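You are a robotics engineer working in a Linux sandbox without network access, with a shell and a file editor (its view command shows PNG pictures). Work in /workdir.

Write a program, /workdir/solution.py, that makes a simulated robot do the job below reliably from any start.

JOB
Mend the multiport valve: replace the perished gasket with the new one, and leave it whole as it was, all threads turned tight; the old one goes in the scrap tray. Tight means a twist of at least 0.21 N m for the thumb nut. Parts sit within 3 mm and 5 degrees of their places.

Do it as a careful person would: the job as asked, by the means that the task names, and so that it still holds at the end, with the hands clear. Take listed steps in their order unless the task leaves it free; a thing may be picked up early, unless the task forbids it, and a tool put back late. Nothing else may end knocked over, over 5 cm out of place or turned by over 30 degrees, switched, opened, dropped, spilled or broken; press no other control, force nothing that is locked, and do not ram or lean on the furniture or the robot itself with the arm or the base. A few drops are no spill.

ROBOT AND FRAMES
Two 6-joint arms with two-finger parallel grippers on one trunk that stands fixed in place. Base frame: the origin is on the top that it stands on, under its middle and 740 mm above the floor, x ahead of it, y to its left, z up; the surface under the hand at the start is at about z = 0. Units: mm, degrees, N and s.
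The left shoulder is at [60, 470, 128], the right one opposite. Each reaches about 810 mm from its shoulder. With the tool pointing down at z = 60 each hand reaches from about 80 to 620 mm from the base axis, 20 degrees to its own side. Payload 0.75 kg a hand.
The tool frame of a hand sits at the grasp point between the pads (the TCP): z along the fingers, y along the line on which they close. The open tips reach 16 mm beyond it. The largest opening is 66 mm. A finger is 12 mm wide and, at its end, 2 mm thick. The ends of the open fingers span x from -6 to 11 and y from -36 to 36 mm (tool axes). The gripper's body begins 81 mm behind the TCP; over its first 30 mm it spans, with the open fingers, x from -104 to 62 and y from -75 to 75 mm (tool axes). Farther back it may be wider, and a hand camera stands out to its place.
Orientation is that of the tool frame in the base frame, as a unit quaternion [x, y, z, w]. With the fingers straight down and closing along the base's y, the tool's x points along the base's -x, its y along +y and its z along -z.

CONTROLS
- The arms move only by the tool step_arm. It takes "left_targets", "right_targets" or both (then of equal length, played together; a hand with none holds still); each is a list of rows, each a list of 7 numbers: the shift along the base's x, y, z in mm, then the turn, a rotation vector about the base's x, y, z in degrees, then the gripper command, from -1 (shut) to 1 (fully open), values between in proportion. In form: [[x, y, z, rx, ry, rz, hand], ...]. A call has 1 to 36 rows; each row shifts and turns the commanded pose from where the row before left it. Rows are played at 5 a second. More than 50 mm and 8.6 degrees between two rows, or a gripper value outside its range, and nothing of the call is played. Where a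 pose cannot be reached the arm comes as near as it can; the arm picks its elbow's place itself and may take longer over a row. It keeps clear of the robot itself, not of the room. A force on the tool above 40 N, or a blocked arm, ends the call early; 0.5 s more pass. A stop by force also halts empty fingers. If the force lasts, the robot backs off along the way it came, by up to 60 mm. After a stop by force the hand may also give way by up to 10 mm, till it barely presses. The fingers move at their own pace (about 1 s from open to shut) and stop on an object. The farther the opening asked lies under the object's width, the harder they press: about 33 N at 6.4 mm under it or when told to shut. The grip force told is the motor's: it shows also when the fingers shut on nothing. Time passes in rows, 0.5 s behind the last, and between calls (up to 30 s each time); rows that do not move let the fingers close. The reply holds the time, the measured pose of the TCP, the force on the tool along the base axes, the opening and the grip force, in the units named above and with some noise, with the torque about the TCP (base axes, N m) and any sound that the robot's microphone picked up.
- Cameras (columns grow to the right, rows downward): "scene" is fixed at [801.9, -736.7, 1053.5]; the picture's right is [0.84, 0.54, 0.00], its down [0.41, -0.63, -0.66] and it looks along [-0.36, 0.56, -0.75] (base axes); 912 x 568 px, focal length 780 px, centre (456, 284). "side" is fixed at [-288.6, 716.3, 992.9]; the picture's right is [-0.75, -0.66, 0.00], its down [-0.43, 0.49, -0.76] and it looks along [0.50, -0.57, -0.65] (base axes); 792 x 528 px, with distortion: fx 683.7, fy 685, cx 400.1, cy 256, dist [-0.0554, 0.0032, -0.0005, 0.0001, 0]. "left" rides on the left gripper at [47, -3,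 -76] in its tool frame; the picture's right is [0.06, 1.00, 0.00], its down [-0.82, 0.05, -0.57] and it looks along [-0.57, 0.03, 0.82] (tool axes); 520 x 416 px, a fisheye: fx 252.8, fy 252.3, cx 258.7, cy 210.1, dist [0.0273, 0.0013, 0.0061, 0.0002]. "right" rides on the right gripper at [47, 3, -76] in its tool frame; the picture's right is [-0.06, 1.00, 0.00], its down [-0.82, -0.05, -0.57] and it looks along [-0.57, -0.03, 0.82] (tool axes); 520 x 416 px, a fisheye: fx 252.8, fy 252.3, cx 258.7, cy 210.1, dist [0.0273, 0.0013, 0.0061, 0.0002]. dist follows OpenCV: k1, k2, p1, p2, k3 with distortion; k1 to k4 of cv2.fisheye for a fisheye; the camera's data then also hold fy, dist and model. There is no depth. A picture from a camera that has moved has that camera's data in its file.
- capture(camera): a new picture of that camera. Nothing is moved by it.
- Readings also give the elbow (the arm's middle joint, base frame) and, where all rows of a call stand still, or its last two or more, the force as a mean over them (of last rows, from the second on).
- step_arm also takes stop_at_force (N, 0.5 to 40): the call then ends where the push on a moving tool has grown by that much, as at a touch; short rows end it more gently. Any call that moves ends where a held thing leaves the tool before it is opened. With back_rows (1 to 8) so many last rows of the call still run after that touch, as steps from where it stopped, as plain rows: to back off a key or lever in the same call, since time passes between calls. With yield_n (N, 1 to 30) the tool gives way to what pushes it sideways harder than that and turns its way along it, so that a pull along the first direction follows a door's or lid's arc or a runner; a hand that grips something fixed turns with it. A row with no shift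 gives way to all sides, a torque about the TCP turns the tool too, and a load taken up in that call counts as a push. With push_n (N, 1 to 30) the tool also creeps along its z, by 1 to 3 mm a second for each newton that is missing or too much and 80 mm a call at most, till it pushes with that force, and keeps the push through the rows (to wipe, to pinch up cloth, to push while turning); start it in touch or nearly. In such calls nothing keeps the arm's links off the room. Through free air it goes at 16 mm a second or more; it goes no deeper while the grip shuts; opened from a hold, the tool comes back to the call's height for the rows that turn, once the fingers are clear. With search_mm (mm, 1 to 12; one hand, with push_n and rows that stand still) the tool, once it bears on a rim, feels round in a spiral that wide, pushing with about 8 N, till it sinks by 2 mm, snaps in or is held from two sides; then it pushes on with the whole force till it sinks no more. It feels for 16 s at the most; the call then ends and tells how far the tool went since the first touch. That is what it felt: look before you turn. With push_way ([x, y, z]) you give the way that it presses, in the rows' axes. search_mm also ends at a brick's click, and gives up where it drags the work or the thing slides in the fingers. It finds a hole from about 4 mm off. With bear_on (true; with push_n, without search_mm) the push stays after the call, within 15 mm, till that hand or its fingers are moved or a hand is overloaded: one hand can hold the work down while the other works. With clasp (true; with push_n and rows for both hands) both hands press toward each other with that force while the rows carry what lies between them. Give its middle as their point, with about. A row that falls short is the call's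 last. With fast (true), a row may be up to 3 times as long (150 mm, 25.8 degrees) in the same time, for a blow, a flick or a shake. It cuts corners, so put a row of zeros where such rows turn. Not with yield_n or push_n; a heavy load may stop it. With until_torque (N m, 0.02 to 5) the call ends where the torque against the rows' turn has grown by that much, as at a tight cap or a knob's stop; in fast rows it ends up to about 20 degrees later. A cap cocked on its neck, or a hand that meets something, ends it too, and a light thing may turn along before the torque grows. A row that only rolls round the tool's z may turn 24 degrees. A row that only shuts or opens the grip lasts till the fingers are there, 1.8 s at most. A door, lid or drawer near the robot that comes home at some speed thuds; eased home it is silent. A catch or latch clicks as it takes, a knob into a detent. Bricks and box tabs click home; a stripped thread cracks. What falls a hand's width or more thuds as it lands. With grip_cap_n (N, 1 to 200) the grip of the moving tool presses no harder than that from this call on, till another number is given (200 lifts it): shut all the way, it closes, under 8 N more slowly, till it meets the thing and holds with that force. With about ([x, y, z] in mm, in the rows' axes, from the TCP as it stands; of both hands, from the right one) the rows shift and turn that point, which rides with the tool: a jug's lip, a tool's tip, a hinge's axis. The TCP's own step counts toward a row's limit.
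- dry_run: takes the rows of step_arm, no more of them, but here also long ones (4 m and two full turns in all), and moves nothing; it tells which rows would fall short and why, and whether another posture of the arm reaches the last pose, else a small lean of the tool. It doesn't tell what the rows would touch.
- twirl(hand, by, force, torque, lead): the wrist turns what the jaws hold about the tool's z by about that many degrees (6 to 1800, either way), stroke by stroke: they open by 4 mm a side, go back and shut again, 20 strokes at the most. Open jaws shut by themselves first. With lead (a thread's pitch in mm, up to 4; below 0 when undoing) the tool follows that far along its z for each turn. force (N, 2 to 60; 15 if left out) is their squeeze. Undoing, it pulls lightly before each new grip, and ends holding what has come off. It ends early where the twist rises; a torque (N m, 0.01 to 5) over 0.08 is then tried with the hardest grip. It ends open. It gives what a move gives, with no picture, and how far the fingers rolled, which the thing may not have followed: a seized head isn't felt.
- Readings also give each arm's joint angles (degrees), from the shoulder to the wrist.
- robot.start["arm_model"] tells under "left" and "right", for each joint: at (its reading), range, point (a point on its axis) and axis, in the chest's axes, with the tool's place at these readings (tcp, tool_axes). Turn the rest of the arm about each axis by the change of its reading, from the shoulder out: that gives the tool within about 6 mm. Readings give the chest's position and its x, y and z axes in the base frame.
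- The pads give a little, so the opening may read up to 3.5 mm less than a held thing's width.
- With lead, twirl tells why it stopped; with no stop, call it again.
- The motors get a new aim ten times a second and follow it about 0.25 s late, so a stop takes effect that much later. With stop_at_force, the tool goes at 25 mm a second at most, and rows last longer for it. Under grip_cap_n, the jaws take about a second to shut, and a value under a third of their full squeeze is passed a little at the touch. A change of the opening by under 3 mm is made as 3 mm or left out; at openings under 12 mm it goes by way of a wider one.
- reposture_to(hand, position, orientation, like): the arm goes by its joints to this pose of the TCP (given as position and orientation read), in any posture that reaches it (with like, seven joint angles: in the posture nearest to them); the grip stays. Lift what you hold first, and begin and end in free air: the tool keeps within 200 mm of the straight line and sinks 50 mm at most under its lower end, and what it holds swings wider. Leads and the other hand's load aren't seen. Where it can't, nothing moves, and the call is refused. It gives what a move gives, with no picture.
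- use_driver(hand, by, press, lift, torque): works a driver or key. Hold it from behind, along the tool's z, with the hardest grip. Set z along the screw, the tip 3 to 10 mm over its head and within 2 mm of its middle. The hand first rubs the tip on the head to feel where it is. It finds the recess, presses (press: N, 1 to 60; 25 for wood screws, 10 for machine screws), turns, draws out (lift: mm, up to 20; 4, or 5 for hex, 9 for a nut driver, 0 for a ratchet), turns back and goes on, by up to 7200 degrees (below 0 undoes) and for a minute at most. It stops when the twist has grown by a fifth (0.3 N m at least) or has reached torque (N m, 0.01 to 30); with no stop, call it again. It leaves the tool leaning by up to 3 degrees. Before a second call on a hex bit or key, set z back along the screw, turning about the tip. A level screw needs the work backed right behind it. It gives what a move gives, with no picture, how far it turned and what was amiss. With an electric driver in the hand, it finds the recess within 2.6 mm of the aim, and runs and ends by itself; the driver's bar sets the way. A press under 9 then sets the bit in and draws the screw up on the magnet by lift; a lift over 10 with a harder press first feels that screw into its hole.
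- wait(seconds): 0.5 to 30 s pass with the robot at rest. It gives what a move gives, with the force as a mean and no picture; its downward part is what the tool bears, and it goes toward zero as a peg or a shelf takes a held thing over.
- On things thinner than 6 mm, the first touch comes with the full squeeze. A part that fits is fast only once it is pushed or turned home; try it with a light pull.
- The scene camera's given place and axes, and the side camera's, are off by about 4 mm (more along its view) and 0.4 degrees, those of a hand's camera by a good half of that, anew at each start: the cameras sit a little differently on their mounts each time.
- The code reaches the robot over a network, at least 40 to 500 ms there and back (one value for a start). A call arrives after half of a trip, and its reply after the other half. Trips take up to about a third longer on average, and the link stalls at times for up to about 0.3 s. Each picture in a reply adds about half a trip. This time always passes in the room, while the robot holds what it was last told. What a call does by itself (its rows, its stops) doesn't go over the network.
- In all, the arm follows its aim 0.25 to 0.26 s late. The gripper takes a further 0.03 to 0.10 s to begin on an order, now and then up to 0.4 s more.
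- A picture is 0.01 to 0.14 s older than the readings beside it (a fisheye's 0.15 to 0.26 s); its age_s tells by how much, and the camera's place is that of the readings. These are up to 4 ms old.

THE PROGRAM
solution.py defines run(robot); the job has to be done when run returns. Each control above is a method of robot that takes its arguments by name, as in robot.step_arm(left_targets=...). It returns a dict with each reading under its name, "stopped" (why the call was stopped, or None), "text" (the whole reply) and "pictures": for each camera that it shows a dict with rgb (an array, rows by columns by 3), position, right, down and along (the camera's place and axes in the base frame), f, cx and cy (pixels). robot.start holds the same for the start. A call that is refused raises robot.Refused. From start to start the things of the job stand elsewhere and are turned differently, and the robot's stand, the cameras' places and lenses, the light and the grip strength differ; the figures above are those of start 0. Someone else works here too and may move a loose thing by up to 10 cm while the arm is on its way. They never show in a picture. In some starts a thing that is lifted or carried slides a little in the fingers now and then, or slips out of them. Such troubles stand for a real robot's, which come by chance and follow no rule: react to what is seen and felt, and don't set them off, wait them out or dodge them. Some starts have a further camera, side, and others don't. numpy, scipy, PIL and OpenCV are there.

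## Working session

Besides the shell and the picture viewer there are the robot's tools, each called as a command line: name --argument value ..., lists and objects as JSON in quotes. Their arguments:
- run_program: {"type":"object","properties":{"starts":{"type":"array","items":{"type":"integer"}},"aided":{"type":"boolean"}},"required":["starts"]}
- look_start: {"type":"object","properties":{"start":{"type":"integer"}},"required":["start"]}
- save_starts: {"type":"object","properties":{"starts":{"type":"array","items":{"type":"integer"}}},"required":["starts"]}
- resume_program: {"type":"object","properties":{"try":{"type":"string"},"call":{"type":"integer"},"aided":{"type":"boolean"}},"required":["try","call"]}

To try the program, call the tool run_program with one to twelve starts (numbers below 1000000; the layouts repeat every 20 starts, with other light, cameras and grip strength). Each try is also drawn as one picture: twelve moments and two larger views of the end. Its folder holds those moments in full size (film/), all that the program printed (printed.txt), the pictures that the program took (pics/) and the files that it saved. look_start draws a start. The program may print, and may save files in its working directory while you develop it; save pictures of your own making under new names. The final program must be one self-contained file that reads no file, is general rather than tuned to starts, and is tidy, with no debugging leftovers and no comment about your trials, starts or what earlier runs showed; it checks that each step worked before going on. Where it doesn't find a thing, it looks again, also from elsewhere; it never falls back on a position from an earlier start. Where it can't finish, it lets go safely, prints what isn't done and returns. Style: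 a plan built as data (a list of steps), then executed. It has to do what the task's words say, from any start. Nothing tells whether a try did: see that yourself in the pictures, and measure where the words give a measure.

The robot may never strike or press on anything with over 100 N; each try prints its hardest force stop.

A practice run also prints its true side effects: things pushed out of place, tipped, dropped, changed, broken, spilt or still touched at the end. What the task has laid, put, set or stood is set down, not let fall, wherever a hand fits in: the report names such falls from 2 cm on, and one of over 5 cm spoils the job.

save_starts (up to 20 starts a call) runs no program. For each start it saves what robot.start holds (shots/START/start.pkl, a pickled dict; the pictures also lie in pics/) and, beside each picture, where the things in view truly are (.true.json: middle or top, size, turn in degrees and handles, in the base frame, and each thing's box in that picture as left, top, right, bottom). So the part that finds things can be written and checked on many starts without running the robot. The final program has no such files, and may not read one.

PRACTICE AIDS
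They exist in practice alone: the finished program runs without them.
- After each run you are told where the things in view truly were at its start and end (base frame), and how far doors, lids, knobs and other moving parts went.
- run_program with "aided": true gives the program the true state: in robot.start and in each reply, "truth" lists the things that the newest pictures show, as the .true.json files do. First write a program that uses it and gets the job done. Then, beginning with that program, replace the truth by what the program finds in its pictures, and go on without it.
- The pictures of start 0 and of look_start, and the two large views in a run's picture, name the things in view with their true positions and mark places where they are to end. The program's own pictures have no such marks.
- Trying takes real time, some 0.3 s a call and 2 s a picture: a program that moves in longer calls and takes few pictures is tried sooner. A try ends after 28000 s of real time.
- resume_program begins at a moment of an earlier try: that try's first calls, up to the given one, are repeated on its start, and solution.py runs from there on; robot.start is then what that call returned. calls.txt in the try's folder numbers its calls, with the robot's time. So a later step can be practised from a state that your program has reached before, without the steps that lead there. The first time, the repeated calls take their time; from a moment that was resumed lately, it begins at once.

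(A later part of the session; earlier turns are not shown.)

```bash
cd /workdir && cat dev/room.py dev/arm.py
```

```text
from arm import *


# ---------------------------------------------------------------- planning

FINGER_CUTS = [(16, -1, 10.5, 2.5), (11, -3, 11, 4.5), (6, -5, 11.5, 6.5), (-6, -9, 13.5, 12), (-20, -14, 16, 18),
               (-35, -20, 19, 25), (-50, -25, 20, 32), (-66, -25, 22, 38)]  # z, x from and to, thickness
FINGER = np.array([(x, y, z) for z, x0, x1, thick in FINGER_CUTS for x in np.linspace(x0, x1, 3) for y in (0, thick)])
HOUSING = np.vstack([np.reshape(np.meshgrid(*(np.linspace(lo, hi, (hi - lo) // 26 + 2) for lo, hi in box)), (3, -1)).T
                     for box in [((-30, 25), (-75, 75), (-111, -81)), ((-104, -30), (-25, 25), (-140, -90)),
                                 ((30, 62), (-12, 12), (-105, -70)), ((-30, 30), (-30, 30), (-230, -130))]])
LEANS = (0, 8, -8, 15, -15, 22, -22, 30, -30, 38, -38, 46, -46)
RISES = (0, 35, 75, 130, 200)
FAR = 60.0


def hand_at(gap):
    """Points on the hand, in the tool frame."""
    finger = FINGER + [0, gap / 2, 0]
    return np.vstack([finger, finger * [1, -1, 1], HOUSING])


MARGINS = np.interp(-hand_at(0)[:, 2], [-16, 10, 80], [0.5, 3, 10])


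def grasp_of(kind, grip, lean, aside=3.0):
    """The tool's pose on a thing, in the thing's frame."""
    return raised(grip, 0.05 * abs(lean)) @ leaning(lean, kind.pad, aside)


@dataclass(eq=False)
class Part:
    """A thing in the room. Its state is fixed, seated, loose, held or lost."""
    name: str
    T: np.ndarray
    state: str
    turns: float = 0.0  # how far a nut is from tight

    def __post_init__(self):
        self.kind = KINDS[self.name]


class Room:
    """Where everything is, and the grasps and ways that keep clear of it."""

    def __init__(self, arms):
        self.arms, self.floor = arms, Floor()
        self.parts = {name: Part(name, np.eye(4), "lost") for name in KINDS}
        self.parts["robot"].state = "fixed"

    def standing(self, *but):
        return [part for part in self.parts.values() if part.state not in ("held", "lost") and part not in but]

    def space(self, points, but=None, far=FAR):
        """How far each point is from the standing things, far at the most."""
        space = np.full(len(points), far)
        for part in self.standing(but):
            local = apply(inv(part.T), points)
            near = np.linalg.norm(local, axis=1) < part.kind.size + far
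            if near.any():
                space[near] = np.minimum(space[near], distance(part.kind.solids, local[near]))
        return space

    def clearance(self, T, gap, but=None, arm=None):
        """How much room the hand has to spare at a pose, with the arm's load if an arm is given."""
        points, margins = hand_at(gap), MARGINS
        if arm and arm.load:
            load = apply(arm.hold, arm.load.kind.shell[::2])
            points, margins = np.vstack([points, load]), np.r_[margins, np.zeros(len(load))]
        points = apply(T, points)
        return float((np.minimum(self.space(points, but), points[:, 2]) - margins).min())

    def reach(self, arm, part, T):
        """Joint angles over the tool pose T, if the hand can get down to the part from there; else None."""
        low = arm.solve(T, None, 1.0) if T[2, 2] < -0.55 else None
        high = None if low is None else arm.solve(raised(T, part.kind.lift), low, 1.0)
        if high is not None and all(self.clearance(raised(T, z), part.kind.opening, part) > 0 for z in (0, 20)):
            return high
        return None

    def deliver(self, arm, part, grasp, goals):
        """Of groups of goals for a part, the best in the first group that this grasp reaches, and the joints over it."""
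        for group in goals:
            options = [(goal, self.reach(arm, part, goal @ grasp)) for goal in group]
            options = [option for option in options if option[1] is not None]
            if options:
                return min(options, key=lambda option: effort(option[1]))
        return None

    def choose(self, part, goals):
        """The arm and the least leaning grasp that take a part to one of the arm's goals, and the joints over it."""
        kind, goals = part.kind, {arm: goals(arm) for arm in self.arms}
        for lean in LEANS:
            grasps = [grasp_of(kind, grip, lean) for grip in kind.grips]
            grasps = [g for g in grasps if (distance(kind.solids, apply(g, hand_at(kind.opening))) > MARGINS).all()]
            options = [(arm, g, self.reach(arm, part, part.T @ g)) for arm in self.arms for g in grasps]
            for arm, grasp, q in sorted((o for o in options if o[2] is not None), key=lambda o: effort(o[2])):
                if self.deliver(arm, part, grasp, goals[arm]):
                    return arm, grasp, q
        return None

    def spots(self, arm, part, rest, count=10):
        """Groups of poses on free, bare table where the arm can lay a part down, the nearest to the valve first."""
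        radius = np.hypot(*apply(rest, part.kind.shell)[:, :2].T).max()
        places = np.array([arm.shoulder * [1, 1, 0] + polar(reach, arm.outward * bearing)
                           for reach in range(240, 520, 20) for bearing in range(-72, 20, 3)])
        disc = np.array([polar(r, a) for r in np.linspace(0.3, 1, 4) * (radius + 15) for a in range(0, 360, 20)])
        spare = self.space(places + [0, 0, 8], part, radius + 60.0) - radius
        cost = np.linalg.norm(places - self.parts["body"].T[:3, 3], axis=1) - 3 * spare
        cramped = self.space(places + [0, 0, 180], part, 140.0) < 135
        cost[cramped | (spare < 30) | (np.abs(places[:, 1]) + radius > 580)] = np.inf
        cost[self.floor.at(self.floor.bare > 0.45, places[:, None] + disc).mean(1) < 0.9] = np.inf
        groups = []
        while len(groups) < count and np.isfinite(cost.min()):
            place = places[cost.argmin()]
            groups.append([flat(*place, yaw) @ rest for yaw in range(0, 360, 45)])
            cost[np.linalg.norm(places - place, axis=1) < 45] = np.inf
        return groups

    def vantage(self, arm, point, away, roll=0.0):
        """Joint angles at which the tool points at a place from that far away; or None."""
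        for lean in (0, 15, -15, 30, -30, 45, -45):
            poses = [flat(*point, yaw) @ leaning(lean, away) for yaw in range(0, 360, 20)]
            options = [(arm.solve(T, None, 1.0), T) for T in poses]
            for q, T in sorted((o for o in options if o[0] is not None), key=lambda o: abs(o[0][5] - roll)):
                if self.clearance(T, OPEN, None, arm) > 20:
                    return q
        return None

    def sweep(self, nut, seat):
        """The arm, grasp and range of yaws of the strokes that turn a nut best."""
        options = []
        for lean in (0, 12, -12, 20, -20, 28, -28, 36, -36, 44, -44):
            grasp = grasp_of(nut.kind, nut.kind.grips[0], lean, 0.0)
            for arm in self.arms:
                poses = [seat @ flat(0, 0, 0, yaw) @ grasp for yaw in range(0, 360, 10)]
                q, first = None, 0
                for k, T in enumerate(poses * 2):
                    q = arm.solve(raised(T, THREAD), q, 0.7)
                    if q is None or self.clearance(T, nut.kind.opening, nut) < 0:
                        q, first = None, k + 1
                    elif k - first >= 4:
                        options.append((10 * (k - first) + 0.1 * q[2], arm, grasp, (10 * first, 10 * k)))
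            if any(option[0] > 110 for option in options):
                break
        return max(options, key=lambda option: option[0])[1:] if options else None

    def walk(self, arm, corners, wanted):
        """Joint angles, row by row, through the corners, slow where there is little room; None if there is too little.

        Near its two ends the way may be as narrow as they are.
        """
        path, corners = [arm.q], list(corners)
        ends = [(arm.true(q)[:3, 3], self.clearance(arm.true(q), arm.gap, None, arm)) for q in (arm.q, corners[-1])]
        while corners and len(path) < 200:
            here, J = arm.true(path[-1]), arm.chain(path[-1])[1]
            room, aways = self.clearance(here, arm.gap, None, arm), [norm(here[:3, 3] - end) for end, _ in ends]
            if room < min(wanted, *(least - 3 + 0.1 * away for away, (_, least) in zip(aways, ends))):
                return None
            ahead, pace = corners[0] - path[-1], np.clip(min(room, 10 + 0.6 * min(aways)), 8, 42)
            rows = max(norm(J[:3] @ ahead) / pace, norm(J[3:] @ ahead) / 8)
            step = ahead / rows if rows > 1 else corners.pop(0) - path[-1]
            if np.abs(step).max() > 1e-6:
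                path.append(path[-1] + step)
        return None if corners else path[1:] or path

    def route(self, arm, goal):
        """The lowest free way to the joint angles of the goal."""
        ups, downs = ({rise: arm.lifted(q, rise) for rise in RISES} for q in (arm.q, goal))
        for wanted in (18, 8):
            for up, down in sorted(((a, b) for a in RISES for b in RISES), key=sum):
                path = self.walk(arm, [ups[up], downs[down], goal], wanted)
                if path:
                    return path
        raise Trouble(f"no free way for the {arm.side} arm")


def effort(q):
    """How awkward a posture is: a straight elbow and a wound wrist count against it."""
    return 0.5 * abs(q[5]) + 0.5 * abs(q[3]) - min(q[2], 80)
from find import *


# ---------------------------------------------------------------- arms

JOINTS = [0, 1, 3, 4, 5, 6]
PLAY = np.array([0.14, 0.74, 0.46, 0.14, 0.23, 0.19])  # degrees that friction lets each joint trail its command
SAG = np.array([0.0, 0.12, 0.08, 0.04, 0.0, 0.0])      # each joint's give, by its lever under the hand's weight
SLACK = np.array([1.5, 3.0, 6.0, 5.0, 5.0, 5.0])       # degrees that plans keep away from the joints' limits
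SWING = 76.5                                           # beyond this the first joint meets the trunk
STRETCH = 18.0                                         # the elbow is nearly straight at this angle
DOWN = pose(R=np.diag([-1.0, 1.0, -1.0]))
OPEN = 66.0


class Trouble(Exception):
    """A step did not go as planned."""


def heading(T):
    """The yaw of a tool pose, told by the line on which the fingers close."""
    return float(np.degrees(np.arctan2(-T[0, 1], T[1, 1])))


def gap_between(A, B):
    """The shift and turn, along the base's axes, that lead from A to B."""
    return twist(pose(B[:3, 3] - A[:3, 3], B[:3, :3] @ A[:3, :3].T))


def between(A, B, share):
    step = nudge(gap_between(A, B) * share)
    return pose(A[:3, 3] + step[:3, 3], step[:3, :3] @ A[:3, :3])


def leaning(lean, ahead, aside=0.0):
    """The tool's pose, leant about its closing line, when its point (aside, 0, ahead) is at the origin."""
    return pose(R=turn("y", lean)) @ DOWN @ pose((-aside, 0, -ahead))


class Arm:
    """One arm: its kinematics, the error of its readings as learnt from pictures, and its moves."""

    def __init__(self, robot, side):
        self.robot, self.side = robot, side
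        model = robot.start["arm_model"][side]
        chest = pose(robot.start["chest position"])
        self.zero, self.limits = np.array(model["at"])[JOINTS], np.array(model["range"])[JOINTS] + [2.0, -2.0]
        self.limits[0, 1] = SWING
        self.axes = np.array(model["axis"], float)[JOINTS]
        self.axes /= np.linalg.norm(self.axes, axis=1)[:, None]
        self.points = apply(chest, np.array(model["point"])[JOINTS])
        self.tool = chest @ pose(model["tcp"], Rotation.from_matrix(np.array(model["tool_axes"]).T).as_matrix())
        self.shoulder, self.outward = self.points[1], np.sign(self.points[1][1])
        self.wrist = apply(inv(self.tool), self.points[4])
        self.length = norm(self.points[2] - self.points[1]) + norm(self.points[4] - self.points[2])
        self.error = np.zeros(12)
        self.covariance = np.diag(np.array([1.0, 1.0, 1.0, 3.0, 3.0, 3.0, 14.0, 14.0, 4.0, 0.7, 0.7, 2.0]) ** 2)
        self.mount = mount_of(side)
        self.lag, self.opening, self.told = np.zeros(6), OPEN, OPEN
        self.load, self.hold, self.heard = None, None, ""
        self.read(robot.start)

    def read(self, reply):
        self.q = np.array(reply[self.side + "_joint angles"], float)[JOINTS]
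        T, J = self.chain(self.q)
        miss = np.array(reply[self.side + "_position"]) - T[:3, 3]
        self.q += np.clip(J[:3].T @ np.linalg.solve(J[:3] @ J[:3].T + 30 * np.eye(3), miss), -0.05, 0.05)
        self.gap = reply[self.side + "_finger_gap"]
        self.wrist_torque = float(np.array(reply[self.side + "_torque"]) @ T[:3, 2])
        self.heard += str(reply.get("heard", ""))
        self.reply = reply  # DEV

    # -- kinematics

    def chain(self, q):
        """The tool's pose at these joint angles, as the robot reads it, and its Jacobian per degree."""
        T, axes, points = np.eye(4), np.zeros((6, 3)), np.zeros((6, 3))
        for j, (axis, point) in enumerate(zip(self.axes, self.points)):
            axes[j], points[j] = T[:3, :3] @ axis, T[:3, :3] @ point + T[:3, 3]
            R = cv2.Rodrigues(axis * np.radians(q[j] - self.zero[j]))[0]
            T = T @ pose(point - R @ point, R)
        T = T @ self.tool
        return T, np.vstack([np.radians(np.cross(axes, T[:3, 3] - points).T), axes.T])

    def stand(self, error):
        """The error of the arm's stand, as a pose."""
        return pose(self.points[0]) @ nudge(error[6:]) @ pose(-self.points[0])

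    def true(self, q, error=None):
        error = self.error if error is None else error
        return self.stand(error) @ self.chain(q + error[:6])[0]

    @property
    def T(self):
        return self.true(self.q)

    def learn(self, T, covariance):
        """Take in that the tool is truly at T; the covariance is along the tool's axes."""
        here = self.T
        H = np.array([twist(inv(here) @ self.true(self.q, self.error + 0.01 * e)) for e in np.eye(12)]).T / 0.01
        self.covariance += np.diag(np.array([0, 0, 0, 0.04, 0.04, 0.04, 0.2, 0.2, 0.2, 0, 0, 0]) ** 2)
        noise = 2 * covariance + np.diag(np.array([0.15, 0.15, 0.15, 0.05, 0.05, 0.05]) ** 2)
        gain = self.covariance @ H.T @ np.linalg.inv(H @ self.covariance @ H.T + noise)
        self.error += gain @ twist(inv(here) @ T)
        self.covariance = (np.eye(12) - gain @ H) @ self.covariance

    def solve(self, T, near=None, slack=0.0):
        """Joint angles that put the tool truly at T, going on from those given as near; or None."""
        goal = inv(self.stand(self.error)) @ T
        out, was = apply(goal, self.wrist) - self.shoulder, self.points[4] - self.shoulder
        bearing = np.degrees(np.arctan2(out[1], out[0]) - np.arctan2(was[1], was[0]))
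        swing = self.zero[0] + bearing * self.axes[0, 2]
        if norm(out) > self.length or swing - self.error[0] > SWING + 0.5:
            return None
        if near is None:
            q = np.array([swing, 10.0, 70.0, 0.0, 90.0, 0.0])
            now, J = self.chain(q)
            q[5] = wrap(heading(goal) - heading(now)) * np.sign(J[5, 5])
        else:
            q = near + self.error[:6]
        for _ in range(25):
            now, J = self.chain(q)
            miss = gap_between(now, goal)
            if np.abs(miss).max() < 0.005:
                bent, q = q[2] > STRETCH + slack * SLACK[2], q - self.error[:6]
                q[5] = wrap(q[5]) if near is None else q[5]
                inside = (q > self.limits[:, 0] + slack * SLACK) & (q < self.limits[:, 1] - slack * SLACK)
                return q if bent and inside.all() else None
            step = np.linalg.solve(J.T @ J + 1e-4 * np.eye(6), J.T @ miss)
            q = q + step / max(1.0, np.abs(step).max() / 25)
            q[2] = max(q[2], STRETCH - 3)
        return None

    def lifted(self, q, height):
        """Joint angles straight over those given; where that is out of reach, with the shoulder raised instead."""
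        above = self.solve(raised(self.true(q), height), q, 0.5) if height else q
        swung = q + height / 8 * np.array([0, -1, 0, 0, np.cos(np.radians(q[3])), 0])
        return np.clip(swung, *self.limits.T) if above is None else above

    def trace(self, poses):
        """Joint angles through these poses, one after the other."""
        path = [self.q]
        for T in poses:
            path.append(self.solve(T, path[-1], -0.3))
            if path[-1] is None:
                raise Trouble(f"the {self.side} hand cannot reach {np.round(T[:3, 3])}")
        return path[1:]

    def line(self, goal, pace):
        """Joint angles along the straight line to the goal, pace mm a row."""
        here, step = self.T, gap_between(self.T, goal)
        count = int(max(norm(step[:3]) / pace, norm(step[3:]) / np.clip(pace / 2, 1, 7.5))) + 1
        return self.trace([between(here, goal, (k + 1) / count) for k in range(count)])

    def off(self, goal, point=(0, 0, 0)):
        """The shift that takes a point of the tool to where it is at the goal, and the turn left."""
        return gap_between(self.T @ pose(point), goal @ pose(point))

    # -- moves

    def command(self, q):
        """The commanded pose under which the arm hangs at these joint angles."""
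        return self.chain(q + SAG * self.chain(q)[1][2])[0]

    def play(self, steps, **options):
        """Play rows; a change of the opening comes first, in a row of its own."""
        steps = [np.zeros(6)] * (self.opening != self.told) + list(steps)
        rows, self.told = [[*(float(x) for x in step), self.opening / 33 - 1] for step in steps], self.opening
        reply = self.robot.step_arm(**{self.side + "_targets": rows}, **options)
        self.read(reply)
        if reply["stopped"]:
            self.lag = np.clip(-SAG * self.chain(self.q)[1][2], -PLAY, PLAY)
            if "until_torque" not in options and "search_mm" not in options:
                raise Trouble(reply["stopped"])
        return reply["stopped"]

    def follow(self, path, rest=0, touching=False, **options):
        """Lead the joints along a path, commanding each beyond its friction's play.

        What is left between command and arm counts as a press if the hand is touching, else as the arm's own error.
        """
        q, lag, steps, marks = self.q, self.lag, [], []
        aim = self.command(q + lag)
        first = np.clip(lag + 12 * (path[0] - q), -PLAY, PLAY)
        if np.abs(first - lag).max() > 0.3 and not touching:
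            path = [q] + list(path)
        for goal in path:
            lag = np.clip(lag + 12 * (goal - q), -PLAY, PLAY) if goal is not q else lag + 0.85 * (first - lag)
            q, before = goal, aim
            aim = self.command(q + lag)
            step = gap_between(before, aim)
            rolls = norm(np.cross(step[3:], aim[:3, 2])) < 0.15 and norm(step[:3]) < 0.5
            parts = int(max(norm(step[:3]) / 49, norm(step[3:]) / (23.8 if rolls else 8.5))) + 1
            steps += [step / parts] * parts
            marks += [q + lag] * parts
        steps += [np.zeros(6)] * rest
        marks += marks[-1:] * rest
        for k in range(0, len(steps), 35):
            before = self.q
            if self.play(steps[k:k + 35], **options):
                return True
            self.lag = marks[k:k + 35][-1] - self.q
            if not touching:
                self.lag = np.clip(self.lag, -PLAY, PLAY)
                self.lag += 0.5 * (np.abs(self.q - before) > 0.15) * (lag - self.lag)
        return False

    def move(self, goal, pace=8.0, rest=2, touching=False):
        self.follow(self.line(goal, pace), rest, touching)

    def settle(self, goal, within, point=(0, 0, 0), tries=3):
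        """Correct what friction has left over on the way to a pose."""
        for _ in range(tries):
            d = self.off(goal, point)
            if norm(d[:2]) < within and abs(d[2]) < 0.8 + within and norm(d[3:]) < 0.5 + 0.5 * within:
                break
            self.move(goal)

    def relax(self):
        """Take the command back to where the arm is, so that it presses on nothing."""
        self.play([gap_between(self.command(self.q + self.lag), self.command(self.q))])
        self.lag = np.zeros(6)

    def grip(self, opening, cap=200.0):
        self.opening = opening
        self.play([np.zeros(6)], grip_cap_n=cap)

    def view(self):
        """A new picture of the hand's camera, placed where the camera is thought to be."""
        view = View(self.robot.capture(camera=self.side)["pictures"][self.side])
        view.T = self.T @ self.mount
        hide_fingers(view, self.mount, self.gap)
        return view
```

```bash
cd /workdir && cat dev/parts.py dev/find.py dev/devrun.py dev/harness.py dev/mk.sh dev/build.py
```

```text
from hand import *


# ---------------------------------------------------------------- the things of the job
# Each model has its origin on its axis, at its underside; the arrows and the lever point along -x.

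STUDS = [polar(84, angle) for angle in (0, 115, -115)]
SPOKES = [flat(0, 0, 0, 72 * k) for k in range(5)]
EARS = [flat(0, 0, 0, angle) for angle in (0, 115, -115)]
PORTS = [flat(0, 0, 34, angle) @ pose(R=turn("y", 90)) for angle in (0, 90, -90)]


def arrow(tip, base, half_width, z):
    return prism("red", [(-tip, 0), (-base, -half_width), (-base, half_width)], z, z + 0.1)


def wheel(paint):
    return ([tube(paint, 52.0, 0, 8, bore=46.4)] + [block(paint, (12, 47), (-2.6, 2.6), (0, 8), f) for f in SPOKES]
            + [tube(paint, 12.9, 0, 8, bore=7.0)])


BODY = ([block("plate", (-84.7, 84.7), (-84.7, 84.7), (0, 4.2)), tube("beige", 59, 4.2, 67.5, bore=45.2)]
        + [tube("beige", 21.5, 50, 98.7, bore=17, frame=f) for f in PORTS]
        + [tube("black", 25.2, 85.7, 97.8, bore=21, frame=f) for f in PORTS]
        + [tube("beige", 11.0, 65.7, 75, (84, 0), frame=f) for f in EARS]
        + [block("beige", (55, 84), (-10.9, 10.9), (65.7, 75), f) for f in EARS]
        + [tube("steel", 2.3, 75, 93, (84, 0), frame=f) for f in EARS]
        + [tube("beige", 63.8, 67.5, 75, bore=52.8)])
CHAMBERS = ([tube("pit", 45.1, 20, 68, bore=44.9, edges=False), tube("pit", 45, 20, 30, edges=False),
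             tube("beige", 52.8, 68, 69, bore=45), arrow(62.5, 54.6, 4.8, 75)]
            + [block("beige", (10, 46), (-3.5, 3.5), (68.7, 69), f) for f in SPOKES]
            + [block("pit", (10, 45), (-3.5, 3.5), (30, 68.7), f, edges=False) for f in SPOKES]
            + [tube("pit", 13.1, 30, 68.7, edges=False), tube("beige", 13.1, 68.7, 69), tube("steel", 5.5, 69, 81.4)])
COVER = ([tube("black", 10.9, 0, 5.6, (84, 0), 4.0, f) for f in EARS]
         + [block("black", (55, 78.5), (-8.8, 8.8), (0, 5.6), f) for f in EARS]
         + [tube("black", 62.9, 0, 5.6, bore=54), tube("black", 57.4, 5.6, 32, bore=9.6),
            tube("black", 19.5, 32, 49.6, bore=9.6)])
ROTOR = [tube("white", 50.2, 0, 7.8), arrow(45, 21.5, 10.9, 7.8), arrow(5.6, -3.9, 4.2, 66), tube("white", 8.9, 7.8, 66)]
NUT = [tube("brass", 9.0, 0, 3.3), tube("brass", 5.9, 3.3, 31.3), tube("blue", 14.3, 31.3, 46)]
LEVER = [block("red", (-65.1, 0), (-7.7, 7.7), (7, 17.5)), tube("red", 14.95, 0.8, 18.7)]
CARD = [tube("card", 62, 0, 3, edges=False)]
TRAY = ([block("red", (far - 2.5, far), (-half, half), (4, 32), flat(0, 0, 0, 45 * k))
         for k, (far, half) in enumerate([(78.5, 71.5), (106.0, 5.0)] * 4)]
        + [block("red", (-75, 75), (-75, 75), (0, 4), edges=False)])
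LEAFLET = [block("paper", (-96, 96), (-210, 210), (0, 2)),
           block("paper", (0, 3), (-210, 210), (0, 304), pose((-96, 0, 2), turn("y", 30)))]
ROBOT = [tube("black", 55, 0, 90), tube("black", 30, 90, 700)] + [tube("black", 105, 0, 100, (60, y)) for y in (470, -470)]


@dataclass(eq=False)
class Kind:
    """A kind of thing: how it looks, how the hand takes it and how it goes into its seat."""
    solids: list
    paints: tuple = ()        # the colours by which it is found
    period: float = 360.0     # the turn after which it looks the same; 0 if it is round
    sketch: list = None       # a plainer model to find it by
    rests: tuple = (np.eye(4),)  # the ways in which it can lie on the table
    packing: list = None      # what it comes on, 12 mm over the table
    grips: list = ()          # where the middle of the pads goes, with the heading of the hand
    pad: float = 0.0          # how far ahead of the TCP that middle is
    width: float = 0.0        # the fingers' gap when they hold it
    opening: float = 0.0      # the fingers' gap round it
    mouths: tuple = ()        # the heights over its seat at which it enters something
    lift: float = 40.0        # how far it is lifted to come clear of its seat

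    def __post_init__(self):
        self.shell = outline([(*solid[:4], True) for solid in self.solids], np.array([0, 0, 2e4]), 9.0)[0]
        self.size = float(np.linalg.norm(self.shell, axis=1).max())


def all_round(height):
    return [flat(0, 0, height, heading) for heading in range(0, 360, 15)]


def gasket(paint, packing=None):
    return Kind(wheel(paint), (paint,), 72.0, packing=packing, pad=13.5, width=4.2, opening=18.0,
                grips=[f @ flat(25, 0, 5, heading) for f in SPOKES for heading in (0, 180)], mouths=(14, 6))


SEATS = {"lever": flat(0, 0, 129), "cover": flat(0, 0, 75), "rotor": flat(0, 0, 77),
         "old gasket": flat(0, 0, 69), "new gasket": flat(0, 0, 69),
         **{f"nut {k + 1}": flat(*stud[:2], 81) for k, stud in enumerate(STUDS)}}
THREAD = 6.0  # the height, and the number of turns, between a nut that rests on its stud and a tight one
NUTS = [name for name in SEATS if name.startswith("nut")]
KINDS = {
    "lever": Kind(LEVER, ("red",), rests=(pose((0, 0, -0.3), turn("y", -3.5)),), pad=7.5, width=28.9, opening=46.0,
                  grips=[flat(0, 0, 11.5, a + b) for a in (0, 180) for b in (0, 20, -20)], mouths=(14,)),
    "cover": Kind(COVER, ("black",), grips=all_round(42), pad=9, width=39.4, opening=56.0, mouths=(42, 18), lift=85.0),
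    "rotor": Kind(ROTOR, ("white", "red"), grips=all_round(58), pad=8, width=17.0, opening=36.0, mouths=(6,)),
    "old gasket": gasket("worn"),
    "new gasket": gasket("black", CARD),
    **dict.fromkeys(NUTS, Kind(NUT, ("blue",), 0.0, grips=all_round(39), pad=6.5, width=27.3, opening=42.0, mouths=(6,))),
    "card": Kind(CARD),
    "tray": Kind(TRAY, ("red",), 90.0, [block("red", (-80, 80), (-80, 80), (0, 18))]),
    "leaflet": Kind(LEAFLET),
    "robot": Kind(ROBOT),
    "body": Kind(BODY + CHAMBERS),
}
VALVE = Kind(BODY + [s for name in ["cover", *NUTS, "lever"] for s in placed(KINDS[name].solids, SEATS[name])],
             ("blue", "red", "black"))
from parts import *


# ---------------------------------------------------------------- finding things by their colours

BENCH = np.array([[-40.0, 720.0], [-600.0, 600.0]])
TRIED = []  # DEV
RIVALS = ("table", "black", "blue", "red", "card")


def grid(bounds, cell, z=0.0):
    x, y = np.meshgrid(*(np.arange(lo, hi, cell) for lo, hi in bounds))
    return np.stack([x, y, np.full_like(x, z)], -1)


def likeness(view):
    """For each pixel, how likely each paint is, once the table has been made grey."""
    if view.likeness is None:
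        uv = view.project(grid(BENCH, 8.0).reshape(-1, 3))
        seen = view.colours(uv[view.shows(uv)])
        tones = tone(seen)
        grey = seen[(np.abs(tones[:, 1:]).max(1) < 0.3) & (tones[:, 0] > 4.3)]
        gain = COLOURS[0] / np.median(grey, 0) if len(grey) > 20 else 1.0
        tones = tone(cv2.GaussianBlur(view.rgb, (0, 0), 0.7) * gain).astype(np.float32)
        odds = {}
        for name, paint in zip(PAINTS, tone(COLOURS) * [1, 0.85, 0.85] - [0.04, 0, 0]):
            spread = np.r_[0.22, np.full(2, 0.04 + 0.28 * norm(paint[1:]))]
            odds[name] = np.exp(-0.5 * (((tones - paint) / spread).astype(np.float32) ** 2).sum(2))
        rivals = sum(odds[name] for name in RIVALS) + 0.01
        view.likeness = {name: odd / (rivals + odd * (name not in RIVALS)) for name, odd in odds.items()}
    return view.likeness


def plan_view(view, image, points, unseen):
    """What a picture-sized map holds at a grid of points."""
    local = apply(inv(view.T), points.reshape(-1, 3))
    uv = view.pixels(local).reshape(*points.shape[:2], 2)
    ahead = local[:, 2].reshape(points.shape[:2]) > 5
    return np.where(view.shows(uv) & ahead, view.colours(uv, image), unseen).astype(np.float32)


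def stencils(solids, paints):
    """A model from above: the size of a cell, and for each telling paint and level a stencil that sums to zero."""
    eye = np.array([0, 0, 2e4])
    corners = outline(solids, eye, 10.0)[0]
    radius, height = np.hypot(*corners[:, :2].T).max(), corners[:, 2].max()
    cell, margin = max(2.0, radius / 32), 6 + 0.1 * radius
    half = int((radius + margin) / cell + 1) * cell
    cells = grid([(-half, half + 1)] * 2, cell)
    rays = cells.reshape(-1, 3) - eye
    rays /= np.linalg.norm(rays, axis=1)[:, None]
    far, paint, _ = cast(solids, eye, rays)
    z, paint = (eye[2] + far * rays[:, 2]).reshape(cells.shape[:2]), paint.reshape(cells.shape[:2])
    level, found = np.round(z / max(10.0, height / 6)), []
    around = cv2.getStructuringElement(cv2.MORPH_ELLIPSE, (2 * int(margin / cell) + 1,) * 2)
    for name in paints:
        mine = paint == PAINTS.index(name)
        parts = [mine & (level == k) for k in np.unique(level[mine])]
        parts = [part for part in parts if part.sum() > 0.1 * mine.sum()]
        for part in parts:
            beside = (cv2.dilate(part.astype(np.uint8), around) > 0) & ~mine
            stencil = part / part.sum() - beside / max(beside.sum(), 1)
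            share = part.sum() / sum(p.sum() for p in parts) / len(paints)
            found.append((name, z[part].mean(), (share * stencil).astype(np.float32)))
    return cell, found


def candidates(view, solids, paints, turns, bounds, count=3):
    """The upright poses, best first, at which a model's colours show in a view, with their scores."""
    cell, parts = stencils(solids, paints)
    size = len(parts[0][2])
    bounds = np.array(bounds) + np.array([-0.5, 0.5]) * size * cell
    maps = [plan_view(view, likeness(view)[name], grid(bounds, cell, z), 0.2) for name, z, _ in parts]
    best, yaws = np.zeros_like(maps[0]), np.zeros_like(maps[0])
    for yaw in turns:
        M = cv2.getRotationMatrix2D(((size - 1) / 2,) * 2, -yaw, 1.0)
        score = sum(cv2.filter2D(image, -1, cv2.warpAffine(stencil, M, (size, size)))
                    for image, (_, _, stencil) in zip(maps, parts))
        yaws[score > best] = yaw
        best = np.maximum(best, score)
    rim, found = size // 2, []
    best[:rim], best[-rim:], best[:, :rim], best[:, -rim:] = 0, 0, 0, 0
    for _ in range(count):
        _, score, _, (i, j) = cv2.minMaxLoc(best)
        found.append((flat(*(bounds[:, 0] + [i * cell, j * cell]), 0, yaws[j, i]), score))
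        cv2.circle(best, (i, j), size // 4, 0, -1)
    return found


def find(view, kind, bounds, others=(), taken=()):
    """The thing of this kind whose edges a view shows best, away from the places taken; or None."""
    found = []
    for rest, ground in [(rest, None) for rest in kind.rests] + [(flat(0, 0, 12), kind.packing)] * bool(kind.packing):
        turns = np.arange(0, kind.period if tilt_of(rest) < 1 else 360, 9.0) if kind.period or tilt_of(rest) > 1 else [0.0]
        for T, score in candidates(view, placed(kind.sketch or kind.solids, rest), kind.paints, turns, bounds, 3 + len(taken)):
            if score > 0.17 and all(norm((T @ rest)[:2, 3] - place[:2]) > 18 for place in taken):
                thing = Thing(kind.solids, T @ rest, [7, 7, 2, 1, 1, 6])
                fit(view, [thing, *others] + [Thing(ground, T, None, False)] * bool(ground), None, (10, 6, 4, 2.5, 2))
                thing.score = score  # DEV
                TRIED.append(thing)  # DEV
                if thing.seen >= 20 and thing.support > 0.42:
                    found.append((thing.support + 0.5 * score, thing))
    return max(found, key=lambda pair: pair[0])[1] if found else None


class Floor:
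    """Which parts of the table the pictures have shown bare, and which like paper."""
    CELL = 5.0
    BOUNDS = np.array([[-100.0, 900.0], [-700.0, 700.0]])

    def __init__(self):
        self.points = grid(self.BOUNDS, self.CELL)
        self.bare, self.paper = np.zeros((2, *self.points.shape[:2]), np.float32)

    def add(self, view):
        maps = likeness(view)
        self.bare = np.maximum(self.bare, plan_view(view, maps["table"] * (1 - maps["paper"]), self.points, 0))
        self.paper = np.maximum(self.paper, plan_view(view, maps["paper"], self.points, 0))

    def at(self, image, points):
        i, j = np.round((points[..., :2] - self.BOUNDS[:, 0]) / self.CELL).astype(int).T
        return image[np.clip(j, 0, image.shape[0] - 1), np.clip(i, 0, image.shape[1] - 1)].T

    def leaflet(self):
        """Where a sheet of the leaflet's width stands facing the robot, with bare table before and beside it."""
        image = cv2.GaussianBlur(self.paper * (1 - self.bare) - self.bare, (0, 0), 1.0)
        front, side = np.linspace(-195, 195, 14), np.linspace(-85, -35, 4)
        rims = [np.array([(-96 + d, y, 0) for y in front] + [(x, s * (210 - d), 0) for x in side for s in (1, -1)])
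                for d in (10, -14)]
        places, best = grid([(250, 760), (-300, 300)], self.CELL).reshape(-1, 1, 3), (0.0, None)
        for yaw in np.arange(-45, 46, 3.0):
            inner, outer = (self.at(image, places + rim @ turn("z", yaw).T).mean(1) for rim in rims)
            k = (inner - outer).argmax()
            best = max(best, (inner[k] - outer[k], flat(*places[k, 0], yaw)), key=lambda pair: pair[0])
        self.score = best[0]  # DEV
        return best[1] if best[0] > 0.45 else None


# DEV runner
import time as _time, copy as _copy
TRUE = {'lever': ('selector lever', (-26, 0, 10)), 'cover': ('valve cover', (18, 0, 25)), 'rotor': ('valve rotor', (0, 0, 33)),
        'old gasket': ('perished gasket', (0, 0, 4)), 'new gasket': ('new gasket', (0, 0, 4)), 'tray': ('scrap tray', (0, 0, 16)),
        'leaflet': ('leaflet', (0, 0, 133)), **{n: ('thumb nut', (0, 0, 23)) for n in NUTS}}
_ROBOT = None
def truth_of(part, T=None):
    if not _ROBOT.truth or part.name not in TRUE: return ''
    name, off = TRUE[part.name]; T = part.T if T is None else T; c = apply(T, off)
    ts = sorted((t for t in _ROBOT.truth if t['name'] == name), key=lambda t: norm(np.array(t['centre']) - c))
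    if not ts: return 'unseen'
    t = ts[0]; return f"true {[int(x) for x in t['centre']]} y{wrap(t['yaw'] + 90):.0f} t{t['tilt']} err {c - np.array(t['centre'])}"
def _n(): return f'#{_ROBOT.n + BASE} t={_ROBOT.time:.0f}'
_VIEWS = {}
def note_view(job, arm):
    _VIEWS[_ROBOT.n + BASE] = dict(side=arm.side, T=arm.T, mount=arm.mount, gap=arm.gap, load=arm.load.name if arm.load else None, parts={n: (p.T.copy(), p.state) for n, p in job.parts.items()})
def note_look(job, arm, things, shift, before, target):
    say(_n(), 'look', arm.side, 'arm', twist(inv(before) @ arm.T), ' '.join(f'{p.name}:{t.seen}/{t.support:.2f}' for p, t in things.items() if t.seen or p in (target, arm.load)))
    for p in (target, arm.load):
        if p in things: say('      ', p.name, 'moved', twist(inv(p.T) @ shift @ things[p].T), 'at', (shift @ things[p].T)[:3, 3], f'y{yaw_of(things[p].T):.0f} t{tilt_of(things[p].T):.1f}', truth_of(p, shift @ things[p].T))
def note_spot(job, part, thing):
    say(_n(), 'spot', part.name, *((thing.T[:3, 3], f'y{yaw_of(thing.T):.0f} t{tilt_of(thing.T):.0f}', thing.seen, thing.support, thing.score, truth_of(part)) if thing else ('none',)))
def note_arm(job, arm, what, part):
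    say(_n(), what, part.name, arm.side, 'T', arm.T[:3, 3], f'head {heading(arm.T):.0f} lean {180 - tilt_of(arm.T):.0f}', 'q', arm.q.round(0), 'gap', arm.gap)
def note_sink(job, arm, goal, height):
    d = arm.T @ arm.hold
    say(_n(), f'   sink {height:.1f}', d[:3, 3] - goal[:3, 3], 'F', arm.reply[arm.side + '_force'])
def note_swing(sp, shut, stopped):
    a = sp.arm
    say(_n(), f'   swing {"shut" if shut else "open"} yaw {sp.yaw:.0f} turns {sp.nut.turns:.2f} tq {-a.wrist_torque:.2f}', 'off', a.off(sp.pose(sp.yaw, sp.nut.turns), (0, 0, 6.5)), 'gap', a.gap, 'F', a.reply[a.side + '_force'], 'STOP' if stopped else '')
def _freeze(m):
    d = dict(busy=m.busy.side if m.busy else None, floor=(m.room.floor.bare.astype(np.float16), m.room.floor.paper.astype(np.float16)),
             parts={n: {k: v for k, v in p.__dict__.items() if k != 'kind'} for n, p in m.parts.items()},
             arms=[{k: (v.name if k == 'load' and v else v) for k, v in a.__dict__.items() if k not in ('robot', 'reply')} for a in m.arms])
    return _copy.deepcopy(d)
def _thaw(robot, d):
    m = Mechanic.__new__(Mechanic); m.robot = robot; m.arms = []
    for ad in d['arms']:
        a = Arm.__new__(Arm); a.__dict__.update(ad); a.robot = robot; m.arms.append(a)
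        if 'left_position' in robot.start: a.read(robot.start)
    m.room = Room(m.arms); m.parts = m.room.parts; m.body = m.parts['body']
    m.room.floor.bare, m.room.floor.paper = (x.astype(np.float32) for x in d['floor'])
    for n, pd in d['parts'].items(): m.parts[n].__dict__.update(pd)
    for a in m.arms: a.load = m.parts[a.load] if a.load else None
    m.busy = next((a for a in m.arms if a.side == d['busy']), None)
    return m
def print(*a): say('PRINT', *a); _builtins.print(*a)
BASE = 0
def run(robot):
    global _ROBOT, BASE
    watchdog(LIMIT); robot = _ROBOT = Spy(robot); states, first, t0 = {}, 0, _time.time()
    try:
        if RESUME:
            states = _pickle.load(open(f'/workdir/runs/{RESUME[0]}/state.pkl', 'rb')); first = RESUME[1]
            BASE = states[first]['call']; m = _thaw(robot, states[first]); states = {k: v for k, v in states.items() if k <= first}
        else: m = Mechanic(robot)
        for k in range(first, min(LAST + 1, len(PLAN))):
            states[k] = dict(_freeze(m), call=robot.n + BASE); step = PLAN[k]
            say(f'==== step {k} {step[0].__name__} {step[1:]} {_n()} real {_time.time() - t0:.0f} cpu {_time.process_time():.0f}')
            if not m.attempt(*step):
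                m.give_up(); print('Not done from step', k); break
            if k == 0: say('V', m.body.T[:3, 3], yaw_of(m.body.T), 'leaflet', m.parts['leaflet'].state, m.room.floor.score, yaw_of(m.parts['leaflet'].T), truth_of(m.parts['leaflet']), [a.error for a in m.arms])
        else:
            states[k + 1] = dict(_freeze(m), call=robot.n + BASE); print('reached the end', _n(), f'real {_time.time() - t0:.0f}')
    except BaseException:
        say(_tb.format_exc()); _builtins.print('CRASH')
    finally:
        _signal.alarm(0); states['end'] = dict(_freeze(m), call=robot.n + BASE); states['views'] = _VIEWS; dump(robot, states)


# DEV harness
import pickle as _pickle, builtins as _builtins, traceback as _tb
np.set_printoptions(suppress=True, precision=1, linewidth=200)
_LOG, _TXT = [], []
def say(*a):
    _TXT.append(' '.join(f'{x:.2f}' if isinstance(x, float) else str(x) for x in a))
class Spy:
    def __init__(s, robot):
        s.__dict__.update(r=robot, start=robot.start, Refused=robot.Refused, n=0, truth=robot.start.get('truth'), time=robot.start.get('time_s', 0))
    def __getattr__(s, name):
        def f(**k):
            try:
                r = getattr(s.r, name)(**k)
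            except s.r.Refused as e:
                say('REFUSED', name, e); raise
            s.n += 1
            if r.get('truth') is not None: s.truth = r['truth']
            s.time = r.get('time_s', s.time)
            _LOG.append((name, k, r))
            if name not in ('capture', 'dry_run'):
                extra = [l for l in r['text'].split('\n') if l.split(':')[0] not in _KEYS and 'allow' not in l and 'mean force' not in l and not l.startswith('truth')]
                if extra or r['stopped']: say(f'  #{s.n} t={s.time}', name, extra, 'STOPPED ' + str(r['stopped']) if r['stopped'] else '')
            return r
        return f
_KEYS = {'time_s', 'chest position', 'chest axes'} | {h + '_' + k for h in ('left', 'right') for k in ('position', 'orientation', 'force', 'torque', 'finger_gap', 'finger_force', 'joint angles', 'elbow')}
def dump(robot, state=None):
    _pickle.dump((robot.start, _LOG), open('log.pkl', 'wb'))
    open('say.txt', 'w').write('\n'.join(_TXT) + '\n')
    if state is not None: _pickle.dump(state, open('state.pkl', 'wb'))

import signal as _signal
class _Watchdog(BaseException): pass
def _bark(*a):
    _signal.alarm(20); raise _Watchdog('watchdog')
def watchdog(seconds):
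    try:
        _signal.signal(_signal.SIGALRM, _bark); _signal.alarm(seconds)
    except ValueError:
        import threading, os
        t = threading.Timer(seconds, lambda: os._exit(3)); t.daemon = True; t.start()
#!/bin/bash
# usage: mk.sh LAST [RUN STEP]
cd /workdir
R=None; [ -n "$2" ] && R="('$2', $3)"
echo "RESUME, LAST, LIMIT = $R, $1, ${LIMIT:-4000}" > dev/cfg.py
python3 dev/build.py geom solid fit hand parts find arm room job harness cfg devrun && python3 -c "import solution"
[ -n "$2" ] && python3 -c "import pickle; print('call', pickle.load(open('/workdir/runs/$2/state.pkl','rb'))[$3]['call'])"
true
import sys,re
mods=sys.argv[1:]; out=[]
for k,m in enumerate(mods):
    s=open(f'/workdir/dev/{m}.py').read()
    s=re.sub(r'^from (geom|solid|fit|hand|arm|model\w*|parts|find|room|job) import \*\n','',s,flags=re.M)
    out.append(s.strip('\n'))
open('/workdir/solution.py','w').write('\n\n\n'.join(out)+'\n')
```

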